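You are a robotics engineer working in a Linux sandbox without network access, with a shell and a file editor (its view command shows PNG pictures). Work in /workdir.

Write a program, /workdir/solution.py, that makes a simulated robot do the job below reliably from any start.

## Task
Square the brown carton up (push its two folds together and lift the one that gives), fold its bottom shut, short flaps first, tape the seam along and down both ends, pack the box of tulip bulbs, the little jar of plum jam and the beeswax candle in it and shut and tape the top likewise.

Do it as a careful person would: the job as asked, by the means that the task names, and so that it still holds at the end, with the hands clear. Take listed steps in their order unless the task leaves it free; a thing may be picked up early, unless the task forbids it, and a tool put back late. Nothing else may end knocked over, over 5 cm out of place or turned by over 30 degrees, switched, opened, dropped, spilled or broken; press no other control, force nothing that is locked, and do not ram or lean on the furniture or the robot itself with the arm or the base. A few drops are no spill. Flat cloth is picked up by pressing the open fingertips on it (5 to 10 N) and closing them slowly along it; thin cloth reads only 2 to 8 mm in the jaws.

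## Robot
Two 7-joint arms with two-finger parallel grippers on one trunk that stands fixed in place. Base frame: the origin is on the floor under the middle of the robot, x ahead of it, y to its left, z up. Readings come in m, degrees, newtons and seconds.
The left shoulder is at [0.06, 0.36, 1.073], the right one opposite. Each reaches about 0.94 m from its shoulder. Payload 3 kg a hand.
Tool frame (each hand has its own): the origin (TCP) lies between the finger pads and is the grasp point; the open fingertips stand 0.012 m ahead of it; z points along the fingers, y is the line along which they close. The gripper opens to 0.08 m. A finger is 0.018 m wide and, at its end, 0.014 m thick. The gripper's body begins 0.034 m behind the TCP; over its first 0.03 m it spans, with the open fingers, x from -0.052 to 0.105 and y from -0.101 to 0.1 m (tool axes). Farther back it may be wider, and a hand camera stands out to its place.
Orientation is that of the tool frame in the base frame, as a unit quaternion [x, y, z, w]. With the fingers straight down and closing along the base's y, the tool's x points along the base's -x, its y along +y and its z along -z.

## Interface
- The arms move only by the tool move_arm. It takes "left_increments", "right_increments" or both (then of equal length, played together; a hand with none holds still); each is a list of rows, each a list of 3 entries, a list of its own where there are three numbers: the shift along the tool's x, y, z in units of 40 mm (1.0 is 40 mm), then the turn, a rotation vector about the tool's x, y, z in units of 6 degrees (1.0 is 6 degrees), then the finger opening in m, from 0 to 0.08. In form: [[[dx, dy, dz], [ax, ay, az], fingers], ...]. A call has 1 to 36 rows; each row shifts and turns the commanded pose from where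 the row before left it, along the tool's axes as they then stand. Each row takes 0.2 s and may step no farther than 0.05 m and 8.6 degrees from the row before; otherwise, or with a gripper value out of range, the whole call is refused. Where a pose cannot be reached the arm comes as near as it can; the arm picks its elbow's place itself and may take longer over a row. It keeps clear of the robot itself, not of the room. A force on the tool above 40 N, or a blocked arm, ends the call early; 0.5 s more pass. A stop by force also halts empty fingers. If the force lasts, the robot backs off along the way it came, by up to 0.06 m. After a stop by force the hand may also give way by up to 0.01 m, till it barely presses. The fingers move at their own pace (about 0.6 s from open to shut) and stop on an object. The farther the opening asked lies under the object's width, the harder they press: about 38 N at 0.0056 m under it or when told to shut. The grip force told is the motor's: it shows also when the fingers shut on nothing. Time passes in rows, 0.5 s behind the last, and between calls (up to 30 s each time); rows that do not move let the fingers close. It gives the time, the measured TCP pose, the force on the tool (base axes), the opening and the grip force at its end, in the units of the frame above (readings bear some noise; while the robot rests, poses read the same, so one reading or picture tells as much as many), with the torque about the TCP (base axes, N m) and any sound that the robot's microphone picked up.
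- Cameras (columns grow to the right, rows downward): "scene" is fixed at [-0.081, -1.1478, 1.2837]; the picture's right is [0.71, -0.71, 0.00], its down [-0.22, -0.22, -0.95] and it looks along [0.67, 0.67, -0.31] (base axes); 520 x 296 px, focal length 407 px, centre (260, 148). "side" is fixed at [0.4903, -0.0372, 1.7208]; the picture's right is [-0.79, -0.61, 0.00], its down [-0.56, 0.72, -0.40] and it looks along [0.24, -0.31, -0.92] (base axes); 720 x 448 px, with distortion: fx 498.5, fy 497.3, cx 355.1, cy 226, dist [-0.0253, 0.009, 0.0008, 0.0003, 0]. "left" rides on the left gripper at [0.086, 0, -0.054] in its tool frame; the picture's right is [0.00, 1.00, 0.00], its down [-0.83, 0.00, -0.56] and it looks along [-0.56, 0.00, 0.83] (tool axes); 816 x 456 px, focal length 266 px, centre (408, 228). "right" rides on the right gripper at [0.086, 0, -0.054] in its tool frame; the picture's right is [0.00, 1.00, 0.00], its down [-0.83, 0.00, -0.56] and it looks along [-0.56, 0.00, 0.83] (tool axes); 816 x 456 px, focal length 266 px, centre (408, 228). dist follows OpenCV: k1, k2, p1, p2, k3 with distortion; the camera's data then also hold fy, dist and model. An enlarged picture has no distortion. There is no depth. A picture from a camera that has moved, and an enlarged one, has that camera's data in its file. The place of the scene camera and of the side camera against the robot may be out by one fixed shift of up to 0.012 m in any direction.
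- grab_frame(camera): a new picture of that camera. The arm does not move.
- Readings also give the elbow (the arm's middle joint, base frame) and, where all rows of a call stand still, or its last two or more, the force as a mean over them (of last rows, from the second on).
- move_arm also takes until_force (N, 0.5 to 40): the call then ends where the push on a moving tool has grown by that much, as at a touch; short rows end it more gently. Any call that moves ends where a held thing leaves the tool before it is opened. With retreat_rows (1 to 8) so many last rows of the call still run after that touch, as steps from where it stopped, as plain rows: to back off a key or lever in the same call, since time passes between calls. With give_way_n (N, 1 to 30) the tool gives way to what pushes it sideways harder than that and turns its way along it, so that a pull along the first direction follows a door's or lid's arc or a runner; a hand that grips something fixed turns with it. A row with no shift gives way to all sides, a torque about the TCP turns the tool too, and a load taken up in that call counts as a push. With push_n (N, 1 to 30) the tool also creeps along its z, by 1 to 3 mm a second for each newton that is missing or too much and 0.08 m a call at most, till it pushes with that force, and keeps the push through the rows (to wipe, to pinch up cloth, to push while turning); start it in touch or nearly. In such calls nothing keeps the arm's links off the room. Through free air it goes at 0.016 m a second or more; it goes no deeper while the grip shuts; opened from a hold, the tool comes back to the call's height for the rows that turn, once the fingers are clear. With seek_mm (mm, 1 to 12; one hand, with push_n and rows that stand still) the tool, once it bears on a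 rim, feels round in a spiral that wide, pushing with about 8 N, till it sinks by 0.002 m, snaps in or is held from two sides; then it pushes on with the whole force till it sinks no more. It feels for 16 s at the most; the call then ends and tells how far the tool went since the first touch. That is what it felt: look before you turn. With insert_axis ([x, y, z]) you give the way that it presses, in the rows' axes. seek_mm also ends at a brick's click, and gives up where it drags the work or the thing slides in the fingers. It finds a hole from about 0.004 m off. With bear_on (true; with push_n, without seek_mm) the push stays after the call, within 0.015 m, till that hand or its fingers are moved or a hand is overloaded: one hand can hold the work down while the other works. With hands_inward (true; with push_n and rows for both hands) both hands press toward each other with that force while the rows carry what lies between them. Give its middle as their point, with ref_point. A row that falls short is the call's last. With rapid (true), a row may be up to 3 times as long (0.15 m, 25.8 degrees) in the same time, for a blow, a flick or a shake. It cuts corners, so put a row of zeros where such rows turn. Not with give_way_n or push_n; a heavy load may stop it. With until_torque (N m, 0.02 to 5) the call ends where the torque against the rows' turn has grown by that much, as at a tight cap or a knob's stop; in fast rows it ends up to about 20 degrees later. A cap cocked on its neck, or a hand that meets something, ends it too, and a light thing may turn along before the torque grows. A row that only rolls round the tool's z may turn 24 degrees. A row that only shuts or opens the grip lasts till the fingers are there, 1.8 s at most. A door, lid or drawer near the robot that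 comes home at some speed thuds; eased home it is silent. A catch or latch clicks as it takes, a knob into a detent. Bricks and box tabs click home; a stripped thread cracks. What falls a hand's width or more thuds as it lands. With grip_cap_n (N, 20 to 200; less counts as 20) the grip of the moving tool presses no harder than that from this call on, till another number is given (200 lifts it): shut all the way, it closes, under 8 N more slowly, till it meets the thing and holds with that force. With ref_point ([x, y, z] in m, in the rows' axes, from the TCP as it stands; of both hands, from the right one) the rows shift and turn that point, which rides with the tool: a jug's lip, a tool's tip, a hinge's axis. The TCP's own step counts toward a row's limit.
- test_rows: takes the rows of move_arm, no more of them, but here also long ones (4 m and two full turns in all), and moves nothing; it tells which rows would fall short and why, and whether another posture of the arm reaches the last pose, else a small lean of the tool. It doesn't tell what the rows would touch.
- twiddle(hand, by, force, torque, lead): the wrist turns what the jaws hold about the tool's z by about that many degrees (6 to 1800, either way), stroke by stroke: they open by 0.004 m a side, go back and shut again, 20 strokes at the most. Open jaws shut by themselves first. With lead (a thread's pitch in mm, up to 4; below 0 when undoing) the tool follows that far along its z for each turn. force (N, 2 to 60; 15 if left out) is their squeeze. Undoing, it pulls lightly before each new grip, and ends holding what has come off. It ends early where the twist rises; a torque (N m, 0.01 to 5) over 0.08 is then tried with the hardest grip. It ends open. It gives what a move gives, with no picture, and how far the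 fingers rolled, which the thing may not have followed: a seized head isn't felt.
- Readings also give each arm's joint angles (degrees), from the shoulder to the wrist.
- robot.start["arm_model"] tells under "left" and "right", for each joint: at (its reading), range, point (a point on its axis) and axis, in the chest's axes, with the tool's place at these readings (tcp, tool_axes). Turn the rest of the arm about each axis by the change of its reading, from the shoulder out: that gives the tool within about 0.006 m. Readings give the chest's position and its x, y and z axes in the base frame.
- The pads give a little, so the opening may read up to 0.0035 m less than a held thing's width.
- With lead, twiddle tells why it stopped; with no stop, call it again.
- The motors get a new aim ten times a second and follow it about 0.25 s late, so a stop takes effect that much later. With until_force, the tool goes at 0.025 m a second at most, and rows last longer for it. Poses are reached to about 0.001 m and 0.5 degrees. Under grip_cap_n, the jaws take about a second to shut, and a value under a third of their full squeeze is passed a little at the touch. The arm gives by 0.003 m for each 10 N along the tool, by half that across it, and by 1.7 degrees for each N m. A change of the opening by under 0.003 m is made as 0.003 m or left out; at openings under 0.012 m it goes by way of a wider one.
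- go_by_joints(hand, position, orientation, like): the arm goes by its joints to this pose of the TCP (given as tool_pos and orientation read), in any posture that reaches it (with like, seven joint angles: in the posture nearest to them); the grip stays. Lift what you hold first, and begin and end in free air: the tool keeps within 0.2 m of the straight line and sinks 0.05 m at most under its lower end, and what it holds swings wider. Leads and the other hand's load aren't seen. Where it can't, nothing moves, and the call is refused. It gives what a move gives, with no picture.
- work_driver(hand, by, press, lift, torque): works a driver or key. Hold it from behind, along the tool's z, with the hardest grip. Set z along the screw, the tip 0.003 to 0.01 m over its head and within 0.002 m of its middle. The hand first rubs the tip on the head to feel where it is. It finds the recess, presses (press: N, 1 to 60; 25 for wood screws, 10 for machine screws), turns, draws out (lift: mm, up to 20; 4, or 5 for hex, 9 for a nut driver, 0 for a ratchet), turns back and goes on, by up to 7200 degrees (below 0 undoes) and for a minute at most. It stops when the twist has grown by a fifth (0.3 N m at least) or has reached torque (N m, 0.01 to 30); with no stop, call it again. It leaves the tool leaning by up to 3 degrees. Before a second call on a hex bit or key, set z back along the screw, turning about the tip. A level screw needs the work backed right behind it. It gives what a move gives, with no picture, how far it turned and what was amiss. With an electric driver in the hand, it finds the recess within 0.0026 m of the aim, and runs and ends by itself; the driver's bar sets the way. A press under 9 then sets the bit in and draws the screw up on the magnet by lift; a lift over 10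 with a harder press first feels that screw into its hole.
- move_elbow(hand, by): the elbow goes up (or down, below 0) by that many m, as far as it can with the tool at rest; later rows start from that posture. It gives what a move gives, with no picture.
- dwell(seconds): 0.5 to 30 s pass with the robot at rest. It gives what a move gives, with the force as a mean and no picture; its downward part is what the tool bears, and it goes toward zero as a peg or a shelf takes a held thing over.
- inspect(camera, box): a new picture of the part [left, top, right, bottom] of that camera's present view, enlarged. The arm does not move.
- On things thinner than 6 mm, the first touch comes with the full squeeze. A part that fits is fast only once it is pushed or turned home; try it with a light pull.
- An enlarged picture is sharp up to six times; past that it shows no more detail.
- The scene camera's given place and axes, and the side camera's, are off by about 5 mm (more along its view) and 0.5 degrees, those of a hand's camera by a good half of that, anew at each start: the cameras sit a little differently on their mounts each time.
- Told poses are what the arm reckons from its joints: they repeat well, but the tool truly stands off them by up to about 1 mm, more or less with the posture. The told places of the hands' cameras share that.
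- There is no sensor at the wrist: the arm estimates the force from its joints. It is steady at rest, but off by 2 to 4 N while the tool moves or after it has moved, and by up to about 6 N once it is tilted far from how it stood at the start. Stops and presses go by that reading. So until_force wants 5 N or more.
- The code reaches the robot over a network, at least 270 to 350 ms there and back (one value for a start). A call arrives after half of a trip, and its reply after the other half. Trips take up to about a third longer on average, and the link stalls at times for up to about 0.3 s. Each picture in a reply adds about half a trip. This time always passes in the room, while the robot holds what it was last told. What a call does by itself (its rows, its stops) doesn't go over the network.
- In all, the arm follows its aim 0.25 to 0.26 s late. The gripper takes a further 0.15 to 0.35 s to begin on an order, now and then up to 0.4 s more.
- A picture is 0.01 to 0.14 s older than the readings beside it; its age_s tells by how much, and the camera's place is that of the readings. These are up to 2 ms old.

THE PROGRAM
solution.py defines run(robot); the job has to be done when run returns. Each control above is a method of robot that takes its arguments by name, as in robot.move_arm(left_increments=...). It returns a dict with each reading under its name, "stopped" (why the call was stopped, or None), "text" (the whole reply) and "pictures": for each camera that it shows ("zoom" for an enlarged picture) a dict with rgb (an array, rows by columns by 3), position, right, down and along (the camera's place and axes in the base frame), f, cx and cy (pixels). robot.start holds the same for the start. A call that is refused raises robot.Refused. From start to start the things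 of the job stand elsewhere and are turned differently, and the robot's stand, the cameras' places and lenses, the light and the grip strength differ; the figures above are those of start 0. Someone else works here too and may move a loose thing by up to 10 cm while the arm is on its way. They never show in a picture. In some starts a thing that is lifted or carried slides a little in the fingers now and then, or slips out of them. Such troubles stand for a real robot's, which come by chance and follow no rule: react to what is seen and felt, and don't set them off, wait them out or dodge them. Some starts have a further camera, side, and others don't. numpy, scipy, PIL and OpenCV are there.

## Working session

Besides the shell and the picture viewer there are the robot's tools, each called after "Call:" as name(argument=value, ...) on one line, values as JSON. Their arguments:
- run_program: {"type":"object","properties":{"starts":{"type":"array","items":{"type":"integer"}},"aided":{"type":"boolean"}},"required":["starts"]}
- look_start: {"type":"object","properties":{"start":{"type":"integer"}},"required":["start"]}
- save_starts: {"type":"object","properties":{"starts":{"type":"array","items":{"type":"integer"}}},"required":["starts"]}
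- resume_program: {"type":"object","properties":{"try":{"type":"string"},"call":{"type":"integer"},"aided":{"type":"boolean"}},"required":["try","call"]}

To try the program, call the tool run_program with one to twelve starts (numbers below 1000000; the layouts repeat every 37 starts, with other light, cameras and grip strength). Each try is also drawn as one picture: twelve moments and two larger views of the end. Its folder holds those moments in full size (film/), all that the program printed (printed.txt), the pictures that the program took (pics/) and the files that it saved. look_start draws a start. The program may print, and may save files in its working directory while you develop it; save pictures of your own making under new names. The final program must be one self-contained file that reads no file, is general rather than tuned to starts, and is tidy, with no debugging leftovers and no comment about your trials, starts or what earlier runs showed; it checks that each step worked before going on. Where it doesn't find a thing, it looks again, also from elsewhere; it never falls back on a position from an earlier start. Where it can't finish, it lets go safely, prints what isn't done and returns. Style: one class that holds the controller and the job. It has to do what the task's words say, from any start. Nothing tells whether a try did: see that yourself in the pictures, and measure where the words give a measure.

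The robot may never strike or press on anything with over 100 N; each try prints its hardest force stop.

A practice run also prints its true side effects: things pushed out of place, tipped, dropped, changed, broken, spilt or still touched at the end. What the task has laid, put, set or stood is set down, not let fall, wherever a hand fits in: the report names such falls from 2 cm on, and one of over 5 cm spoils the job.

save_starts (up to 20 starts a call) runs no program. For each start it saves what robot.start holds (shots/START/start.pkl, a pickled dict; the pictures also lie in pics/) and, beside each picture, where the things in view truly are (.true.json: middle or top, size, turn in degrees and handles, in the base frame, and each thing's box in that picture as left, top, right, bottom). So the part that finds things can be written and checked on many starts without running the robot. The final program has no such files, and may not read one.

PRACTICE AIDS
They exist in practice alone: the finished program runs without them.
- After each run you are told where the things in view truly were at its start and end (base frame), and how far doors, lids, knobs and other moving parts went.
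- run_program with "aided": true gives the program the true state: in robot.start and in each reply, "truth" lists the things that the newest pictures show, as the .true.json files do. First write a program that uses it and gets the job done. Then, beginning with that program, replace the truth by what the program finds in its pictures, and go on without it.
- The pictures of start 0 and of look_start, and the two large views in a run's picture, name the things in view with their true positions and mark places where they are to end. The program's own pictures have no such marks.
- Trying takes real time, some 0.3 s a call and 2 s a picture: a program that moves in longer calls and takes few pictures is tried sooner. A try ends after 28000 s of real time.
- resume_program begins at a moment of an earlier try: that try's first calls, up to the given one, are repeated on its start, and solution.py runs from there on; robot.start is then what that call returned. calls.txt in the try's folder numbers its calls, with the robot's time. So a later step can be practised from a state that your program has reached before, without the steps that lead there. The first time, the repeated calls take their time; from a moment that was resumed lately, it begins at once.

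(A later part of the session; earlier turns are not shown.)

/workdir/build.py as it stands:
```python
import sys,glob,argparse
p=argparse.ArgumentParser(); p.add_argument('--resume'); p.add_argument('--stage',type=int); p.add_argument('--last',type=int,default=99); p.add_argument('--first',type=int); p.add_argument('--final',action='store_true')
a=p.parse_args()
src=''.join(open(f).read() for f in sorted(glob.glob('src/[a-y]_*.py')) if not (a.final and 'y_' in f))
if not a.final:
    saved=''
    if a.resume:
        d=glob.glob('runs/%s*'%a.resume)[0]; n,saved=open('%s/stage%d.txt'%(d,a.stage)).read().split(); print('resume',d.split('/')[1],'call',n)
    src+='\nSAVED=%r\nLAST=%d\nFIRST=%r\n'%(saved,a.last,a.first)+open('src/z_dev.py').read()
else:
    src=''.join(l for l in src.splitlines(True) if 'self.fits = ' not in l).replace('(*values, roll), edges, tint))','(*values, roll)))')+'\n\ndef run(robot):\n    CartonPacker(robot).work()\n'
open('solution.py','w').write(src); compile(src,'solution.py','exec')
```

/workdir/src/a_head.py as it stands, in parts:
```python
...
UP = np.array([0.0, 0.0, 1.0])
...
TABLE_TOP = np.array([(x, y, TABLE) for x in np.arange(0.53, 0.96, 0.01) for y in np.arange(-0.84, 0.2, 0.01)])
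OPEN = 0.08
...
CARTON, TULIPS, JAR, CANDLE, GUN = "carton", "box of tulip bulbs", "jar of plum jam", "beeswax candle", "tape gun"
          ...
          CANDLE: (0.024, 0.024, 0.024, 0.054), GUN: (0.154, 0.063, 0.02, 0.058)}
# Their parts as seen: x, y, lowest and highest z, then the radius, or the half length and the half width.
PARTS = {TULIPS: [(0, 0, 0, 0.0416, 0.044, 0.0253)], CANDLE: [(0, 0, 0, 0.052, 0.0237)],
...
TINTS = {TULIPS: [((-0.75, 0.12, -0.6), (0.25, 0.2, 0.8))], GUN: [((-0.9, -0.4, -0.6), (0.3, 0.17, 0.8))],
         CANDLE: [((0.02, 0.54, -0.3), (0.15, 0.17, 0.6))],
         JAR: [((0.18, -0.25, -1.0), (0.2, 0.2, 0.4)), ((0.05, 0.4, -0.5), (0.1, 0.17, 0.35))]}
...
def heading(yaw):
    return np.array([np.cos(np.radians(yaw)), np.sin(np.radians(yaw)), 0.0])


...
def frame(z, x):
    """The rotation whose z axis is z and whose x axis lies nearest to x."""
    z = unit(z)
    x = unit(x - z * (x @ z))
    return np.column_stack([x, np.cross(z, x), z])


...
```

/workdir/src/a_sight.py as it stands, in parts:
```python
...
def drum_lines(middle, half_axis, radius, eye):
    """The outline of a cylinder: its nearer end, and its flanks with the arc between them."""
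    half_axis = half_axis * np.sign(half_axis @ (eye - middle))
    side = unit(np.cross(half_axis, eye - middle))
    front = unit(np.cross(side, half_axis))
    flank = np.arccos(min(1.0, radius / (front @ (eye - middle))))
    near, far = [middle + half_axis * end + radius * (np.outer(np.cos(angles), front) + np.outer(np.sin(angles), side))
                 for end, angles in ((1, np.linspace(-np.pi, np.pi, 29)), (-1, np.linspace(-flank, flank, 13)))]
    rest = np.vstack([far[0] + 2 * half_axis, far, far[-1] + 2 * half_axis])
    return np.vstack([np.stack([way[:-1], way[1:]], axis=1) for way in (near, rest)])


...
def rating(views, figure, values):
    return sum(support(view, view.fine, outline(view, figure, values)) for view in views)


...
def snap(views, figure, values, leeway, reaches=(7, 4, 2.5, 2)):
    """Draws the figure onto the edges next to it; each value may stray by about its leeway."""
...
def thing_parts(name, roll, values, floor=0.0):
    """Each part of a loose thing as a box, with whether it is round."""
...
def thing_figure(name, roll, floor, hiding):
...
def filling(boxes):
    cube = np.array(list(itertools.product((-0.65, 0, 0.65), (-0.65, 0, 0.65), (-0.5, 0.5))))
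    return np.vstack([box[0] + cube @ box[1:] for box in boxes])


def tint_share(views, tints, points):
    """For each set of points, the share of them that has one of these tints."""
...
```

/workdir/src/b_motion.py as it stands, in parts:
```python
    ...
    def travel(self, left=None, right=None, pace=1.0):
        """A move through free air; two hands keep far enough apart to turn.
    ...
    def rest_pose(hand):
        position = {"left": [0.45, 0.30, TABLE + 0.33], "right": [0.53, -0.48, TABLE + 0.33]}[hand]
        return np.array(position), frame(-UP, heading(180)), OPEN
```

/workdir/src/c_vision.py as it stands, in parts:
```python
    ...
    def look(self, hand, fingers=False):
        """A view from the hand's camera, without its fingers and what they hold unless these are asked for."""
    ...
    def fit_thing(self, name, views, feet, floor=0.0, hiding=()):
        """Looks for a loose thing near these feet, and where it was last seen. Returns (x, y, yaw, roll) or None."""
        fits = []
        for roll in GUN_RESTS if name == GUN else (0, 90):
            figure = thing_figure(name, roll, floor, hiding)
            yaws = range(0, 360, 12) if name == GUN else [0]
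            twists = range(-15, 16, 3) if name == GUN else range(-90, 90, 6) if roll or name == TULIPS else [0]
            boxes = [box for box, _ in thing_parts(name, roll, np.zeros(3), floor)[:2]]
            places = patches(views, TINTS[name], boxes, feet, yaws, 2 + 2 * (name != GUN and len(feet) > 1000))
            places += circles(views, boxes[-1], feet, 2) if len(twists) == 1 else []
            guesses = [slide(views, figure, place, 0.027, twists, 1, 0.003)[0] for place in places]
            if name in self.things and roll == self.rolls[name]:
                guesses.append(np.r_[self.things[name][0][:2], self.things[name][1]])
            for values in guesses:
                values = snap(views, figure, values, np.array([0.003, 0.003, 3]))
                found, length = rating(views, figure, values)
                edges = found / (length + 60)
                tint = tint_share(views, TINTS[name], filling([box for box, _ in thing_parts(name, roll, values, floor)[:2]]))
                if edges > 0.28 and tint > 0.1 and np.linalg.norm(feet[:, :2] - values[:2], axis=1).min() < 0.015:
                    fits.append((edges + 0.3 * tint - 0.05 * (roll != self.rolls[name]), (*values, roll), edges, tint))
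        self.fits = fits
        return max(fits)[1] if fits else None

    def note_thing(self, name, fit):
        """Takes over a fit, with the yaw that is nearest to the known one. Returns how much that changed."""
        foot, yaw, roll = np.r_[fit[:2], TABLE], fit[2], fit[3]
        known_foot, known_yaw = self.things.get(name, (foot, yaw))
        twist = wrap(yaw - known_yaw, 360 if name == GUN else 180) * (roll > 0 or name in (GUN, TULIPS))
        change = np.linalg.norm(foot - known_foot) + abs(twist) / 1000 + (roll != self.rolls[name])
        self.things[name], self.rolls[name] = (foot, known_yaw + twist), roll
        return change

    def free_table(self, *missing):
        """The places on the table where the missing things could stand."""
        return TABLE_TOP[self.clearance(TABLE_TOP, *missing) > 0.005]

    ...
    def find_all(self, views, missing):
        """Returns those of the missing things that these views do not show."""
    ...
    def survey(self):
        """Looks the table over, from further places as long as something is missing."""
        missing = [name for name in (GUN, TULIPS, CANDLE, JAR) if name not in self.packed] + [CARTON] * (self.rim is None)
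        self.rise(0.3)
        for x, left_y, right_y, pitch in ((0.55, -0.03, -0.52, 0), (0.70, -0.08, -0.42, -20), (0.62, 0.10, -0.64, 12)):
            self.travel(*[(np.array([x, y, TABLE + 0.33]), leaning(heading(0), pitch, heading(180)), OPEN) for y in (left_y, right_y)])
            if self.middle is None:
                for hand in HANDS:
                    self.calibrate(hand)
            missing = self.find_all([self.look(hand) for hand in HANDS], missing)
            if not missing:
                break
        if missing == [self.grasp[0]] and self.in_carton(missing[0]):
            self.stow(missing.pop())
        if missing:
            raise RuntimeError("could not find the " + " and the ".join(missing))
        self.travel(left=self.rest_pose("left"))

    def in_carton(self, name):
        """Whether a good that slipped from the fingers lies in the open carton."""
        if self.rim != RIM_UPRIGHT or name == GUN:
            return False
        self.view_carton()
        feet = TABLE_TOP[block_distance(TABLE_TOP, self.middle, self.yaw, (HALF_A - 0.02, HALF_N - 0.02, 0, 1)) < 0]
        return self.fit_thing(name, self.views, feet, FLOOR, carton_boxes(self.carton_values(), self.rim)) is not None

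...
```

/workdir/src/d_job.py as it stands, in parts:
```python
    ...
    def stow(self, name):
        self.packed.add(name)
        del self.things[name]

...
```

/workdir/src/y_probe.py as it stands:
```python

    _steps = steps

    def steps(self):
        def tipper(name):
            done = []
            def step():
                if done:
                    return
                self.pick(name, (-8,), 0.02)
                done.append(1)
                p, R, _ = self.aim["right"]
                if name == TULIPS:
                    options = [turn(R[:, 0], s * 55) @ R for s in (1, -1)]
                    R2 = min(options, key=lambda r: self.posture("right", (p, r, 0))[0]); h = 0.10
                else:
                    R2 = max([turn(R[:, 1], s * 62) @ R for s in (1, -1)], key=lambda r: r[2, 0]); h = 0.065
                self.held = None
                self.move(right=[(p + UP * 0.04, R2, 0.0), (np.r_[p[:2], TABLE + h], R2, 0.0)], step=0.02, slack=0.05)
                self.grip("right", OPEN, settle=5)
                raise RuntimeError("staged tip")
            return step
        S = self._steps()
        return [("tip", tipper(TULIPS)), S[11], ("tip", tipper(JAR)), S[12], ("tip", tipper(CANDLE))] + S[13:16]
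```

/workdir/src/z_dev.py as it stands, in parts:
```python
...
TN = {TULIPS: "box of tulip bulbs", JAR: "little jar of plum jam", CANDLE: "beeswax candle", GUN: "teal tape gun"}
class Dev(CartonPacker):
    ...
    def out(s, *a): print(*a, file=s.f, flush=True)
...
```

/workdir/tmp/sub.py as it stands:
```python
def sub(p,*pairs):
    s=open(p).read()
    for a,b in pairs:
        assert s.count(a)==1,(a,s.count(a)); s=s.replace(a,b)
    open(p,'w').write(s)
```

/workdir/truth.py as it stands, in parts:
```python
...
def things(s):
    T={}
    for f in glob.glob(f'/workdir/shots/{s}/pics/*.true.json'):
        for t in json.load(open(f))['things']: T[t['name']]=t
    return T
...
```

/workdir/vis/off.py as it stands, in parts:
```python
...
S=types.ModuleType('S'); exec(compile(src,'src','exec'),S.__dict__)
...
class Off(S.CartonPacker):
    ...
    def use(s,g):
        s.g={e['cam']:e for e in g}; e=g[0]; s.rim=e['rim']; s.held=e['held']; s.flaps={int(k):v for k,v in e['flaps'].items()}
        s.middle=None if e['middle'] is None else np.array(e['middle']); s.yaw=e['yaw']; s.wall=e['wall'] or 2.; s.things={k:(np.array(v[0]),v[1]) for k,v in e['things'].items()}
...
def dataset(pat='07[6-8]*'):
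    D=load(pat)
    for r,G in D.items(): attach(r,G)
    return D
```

View /workdir/tmp/v.png

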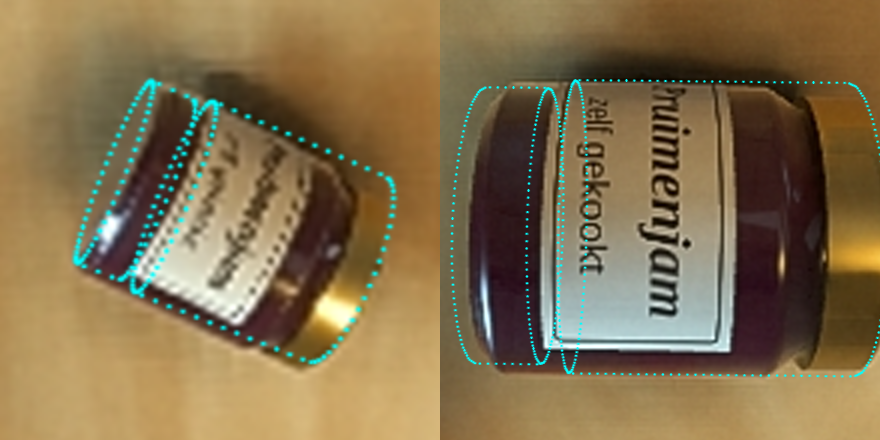

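```bash
cd /workdir && python3 - <<'E'
exec(open('tmp/sub.py').read())
sub('src/c_vision.py',
 ("else range(-90, 90, 6) if roll or name == TULIPS else [0]","else range(0, PERIODS[name], 6) if roll or name == TULIPS else [0]"),
 ("360 if name == GUN else 180) *","PERIODS[name]) *"))
sub('src/a_head.py',
 ("# Their parts as seen:","PERIODS = {TULIPS: 180, JAR: 360, CANDLE: 180, GUN: 360}    # lying, each looks alike after this turn\n# Their parts as seen:"))
E
cd vis && cat > t_lying.py <<'E'
from off import *
D=dataset('090*')
for run,G in D.items():
  for g in G:
    e=g[0]
    if not 292<=e['n']<=312 or e['who'][-1] not in('survey','fit_near'): continue
    b=Off(); b.use(g); views=[b.look(x['cam']) for x in g]; F=b.free_table(S.JAR)
    if e['who'][-1]=='fit_near': F=F[np.linalg.norm(F-b.things[S.JAR][0],axis=1)<0.13]
    fit=b.fit_thing(S.JAR,views,F)
    print(e['n'],e['who'],fit and (np.round(np.array(fit)*[1000,1000,1,1],1),np.round(max(b.fits)[2:],2).tolist()))
E
OMP_NUM_THREADS=1 python3 t_lying.py
```

```text
293 ['attempt', 'survey'] None
296 ['attempt', 'survey'] None
299 ['attempt', 'survey'] (array([ 659.7, -559. ,    0. ,    0. ]), [0.32, 0.3])
304 ['find_thing', 'fit_near'] (array([ 680.7, -533.9,  149.6,   90. ]), [0.34, 0.25])
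306 ['still_there', 'fit_near'] None
309 ['find_thing', 'fit_near'] (array([ 680.2, -534.4,  149.9,   90. ]), [0.34, 0.25])
311 ['still_there', 'fit_near'] None
```

```bash
cd /workdir && python3 - <<'E'
exec(open('tmp/sub.py').read())
sub('src/a_sight.py',
 ('''    near, far = [middle''','''    around = np.pi if half_axis @ (eye - middle - 2 * half_axis) > 0 else flank
    near, far = [middle'''),
 ("np.linspace(-np.pi, np.pi, 29))","np.linspace(-around, around, 29))"),
 ('''"""The outline of a cylinder: its nearer end, and its flanks with the arc between them."""''','''"""The outline of a cylinder: its nearer end, as far as it shows, and its flanks with the arc between them."""'''))
E
cd vis; cat >> t_lying.py <<'E'
    fig=S.thing_figure(S.JAR,90,0,())
    for y in (-30.,150.):
        v=S.snap(views,fig,np.array([0.678,-0.537,y]),np.array([.003,.003,3])); f,l=S.rating(views,fig,v)
        t=S.tint_share(views,S.TINTS[S.JAR],S.filling([x for x,_ in S.thing_parts(S.JAR,90,v)[:2]]))
        print('      ',np.round(v*[1000,1000,1],1),'e%.2f L%.0f t%.2f'%(f/(l+60),l,t))
E
OMP_NUM_THREADS=1 python3 t_lying.py
```

```text
293 ['attempt', 'survey'] None
       [ 676.8 -535.3  -25.5] e0.25 L688 t0.29
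       [ 676.7 -534.1  155.6] e0.24 L681 t0.39
296 ['attempt', 'survey'] None
       [ 679.6 -536.5  -30.4] e0.24 L284 t0.28
       [ 679.4 -536.5  147.7] e0.03 L344 t0.28
299 ['attempt', 'survey'] (array([ 659.7, -559. ,    0. ,    0. ]), [0.32, 0.3])
       [ 677.6 -536.8  -29. ] e0.32 L422 t0.35
       [ 678.5 -535.8  150. ] e0.29 L476 t0.33
304 ['find_thing', 'fit_near'] (array([ 680.6, -534. ,  149.2,   90. ]), [0.44, 0.25])
       [ 679.3 -535.9  -27.7] e0.39 L462 t0.34
       [ 679.9 -535.4  148.7] e0.28 L463 t0.22
306 ['still_there', 'fit_near'] (array([ 679.8, -534.5,  150.3,   90. ]), [0.33, 0.24])
       [ 678.3 -537.3  -30. ] e0.23 L718 t0.31
       [ 679.4 -535.6  149.5] e0.21 L721 t0.23
309 ['find_thing', 'fit_near'] (array([ 680.2, -534.6,  149.2,   90. ]), [0.43, 0.24])
       [ 678.9 -536.6  -28. ] e0.39 L461 t0.36
       [ 679.9 -535.2  150. ] e0.40 L462 t0.23
311 ['still_there', 'fit_near'] None
       [ 678.1 -537.3  -29.8] e0.22 L720 t0.29
       [ 679.3 -535.4  149.6] e0.27 L722 t0.24
```

```bash
cd /workdir && python3 - <<'E'
exec(open('tmp/sub.py').read())
sub('src/c_vision.py',
 ('''            if name in self.things and roll == self.rolls[name]:
                guesses.append(np.r_[self.things[name][0][:2], self.things[name][1]])
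            for values in guesses:
''','''            guesses = [(values, 0.28) for values in guesses]
            if name in self.things and roll == self.rolls[name]:
                guesses.append((np.r_[self.things[name][0][:2], self.things[name][1]], 0.22))
            for values, least in guesses:
'''),
 ("if edges > 0.28 and tint","if edges > least and tint"),
 ('''        if missing == [self.grasp[0]] and self.in_carton(missing[0]):
            self.stow(missing.pop())
        if missing:
            raise RuntimeError("could not find the " + " and the ".join(missing))
        self.travel(left=self.rest_pose("left"))
''','''        self.travel(left=self.rest_pose("left"))
        for name in set(missing) & set(self.things):
            self.travel(right=(self.things[name][0] + (-0.03, 0, 0.2), frame(-UP, heading(180)), OPEN))
            missing = self.find_all([self.look("right")], missing)
        if missing == [self.grasp[0]] and self.in_carton(missing[0]):
            self.stow(missing.pop())
        if missing:
            raise RuntimeError("could not find the " + " and the ".join(missing))
'''))
E
cd vis; cat t_things.py | head -30
```

```text
from off import *
import sys
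from multiprocessing import Pool
def one(job):
    run,i,name=job; g=D[run][i]; b=Off(); b.use(g)
    for e in g:
        if e.get('mount'): b.mount[e['cam']]=np.array(e['mount'])
    t=g[0]['T'].get(TN[name]); 
    if not t: return ''
    b.things.pop(name,None)
    feet=b.free_table(); views=[b.look(e['cam']) for e in g]
    fit=b.fit_thing(name,views,feet); o='%s #%d %s %s tilt%s: '%(run,g[0]['n'],g[0]['who'][0],name[:8],t['tilt'])
    if fit: 
        f=max(b.fits); o+='roll%d e%.2f t%.2f err%s %.0f'%(fit[3],f[2],f[3],np.round((np.array(fit[:2])-t['centre'][:2])*1000),wrap(fit[2]-t['yaw']))
        o+=' | 2nd '+' '.join('r%d:%.2f'%(x[1][3],x[0]) for x in sorted(b.fits)[::-1][:4])
    return o
D=dataset(sys.argv[1]); name=[n for n in TN if sys.argv[2] in n][0]; lo,hi=int(sys.argv[3]),int(sys.argv[4])
jobs=[(r,i,name) for r,G in D.items() for i,g in enumerate(G) if lo<=g[0]['n']<=hi and g[0]['who'][-1] in('survey','find_carton')and len(g)==2]
with Pool(8) as p:
    for o in p.map(one,jobs): 
        if o: print(o)
```

```bash
cd /workdir/vis && cat > t_stale.py <<'E'
from off import *
from multiprocessing import Pool
D=dataset('089*')
jobs=[(r,i) for r,G in D.items() for i,g in enumerate(G) if g[0]['who'][-1] in('survey','fit_near')][::2]
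def one(job):
    g=D[job[0]][job[1]]; b=Off(); b.use(g); views=[b.look(e['cam']) for e in g]; rng=np.random.default_rng(job[1]); out=[]
    P=np.array([t['centre'] for k,t in g[0]['T'].items() if 'centre' in t and k in TN.values()])
    F=S.TABLE_TOP[(np.linalg.norm(S.TABLE_TOP[:,None,:2]-P[:,:2],axis=2).min(1)>0.05)&(np.linalg.norm(S.TABLE_TOP[:,:2]-g[-1]['pose'][0][:2],axis=1)<0.15)&(S.TABLE_TOP[:,0]<0.85)]
    for name in S.SHAPES:
        for f in F[rng.choice(len(F),4)]:
            fig=S.thing_figure(name,0,0,()); v=S.snap(views,fig,np.r_[f[:2],rng.uniform(0,360)],np.array([.003,.003,3])); fo,l=S.rating(views,fig,v)
            out.append((name,fo/(l+60),S.tint_share(views,S.TINTS[name],S.filling([x for x,_ in S.thing_parts(name,0,v)[:2]]))))
    return out
with Pool(2) as p: R=sum(p.map(one,jobs),[])
for name in S.SHAPES:
    A=np.array([r[1:] for r in R if r[0]==name]); print(name,len(A),'e',np.percentile(A[:,0],[50,95,100]).round(2).tolist(),'t',np.percentile(A[:,1],[50,95,100]).round(2).tolist(),'pass',((A[:,0]>.22)&(A[:,1]>.1)).sum())
E
OMP_NUM_THREADS=1 python3 t_stale.py
```

```text
box of tulip bulbs 332 e [0.01, 0.08, 0.19] t [0.01, 0.05, 0.23] pass 0
jar of plum jam 332 e [0.0, 0.07, 0.12] t [0.07, 0.22, 0.31] pass 0
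beeswax candle 332 e [0.01, 0.08, 0.18] t [0.01, 0.07, 0.29] pass 0
tape gun 332 e [0.01, 0.04, 0.13] t [0.0, 0.14, 0.51] pass 0
```

```bash
cd /workdir && mv src/y_probe.py tmp/y_probe_tip.py && python3 build.py
```

```text
(no output)
```

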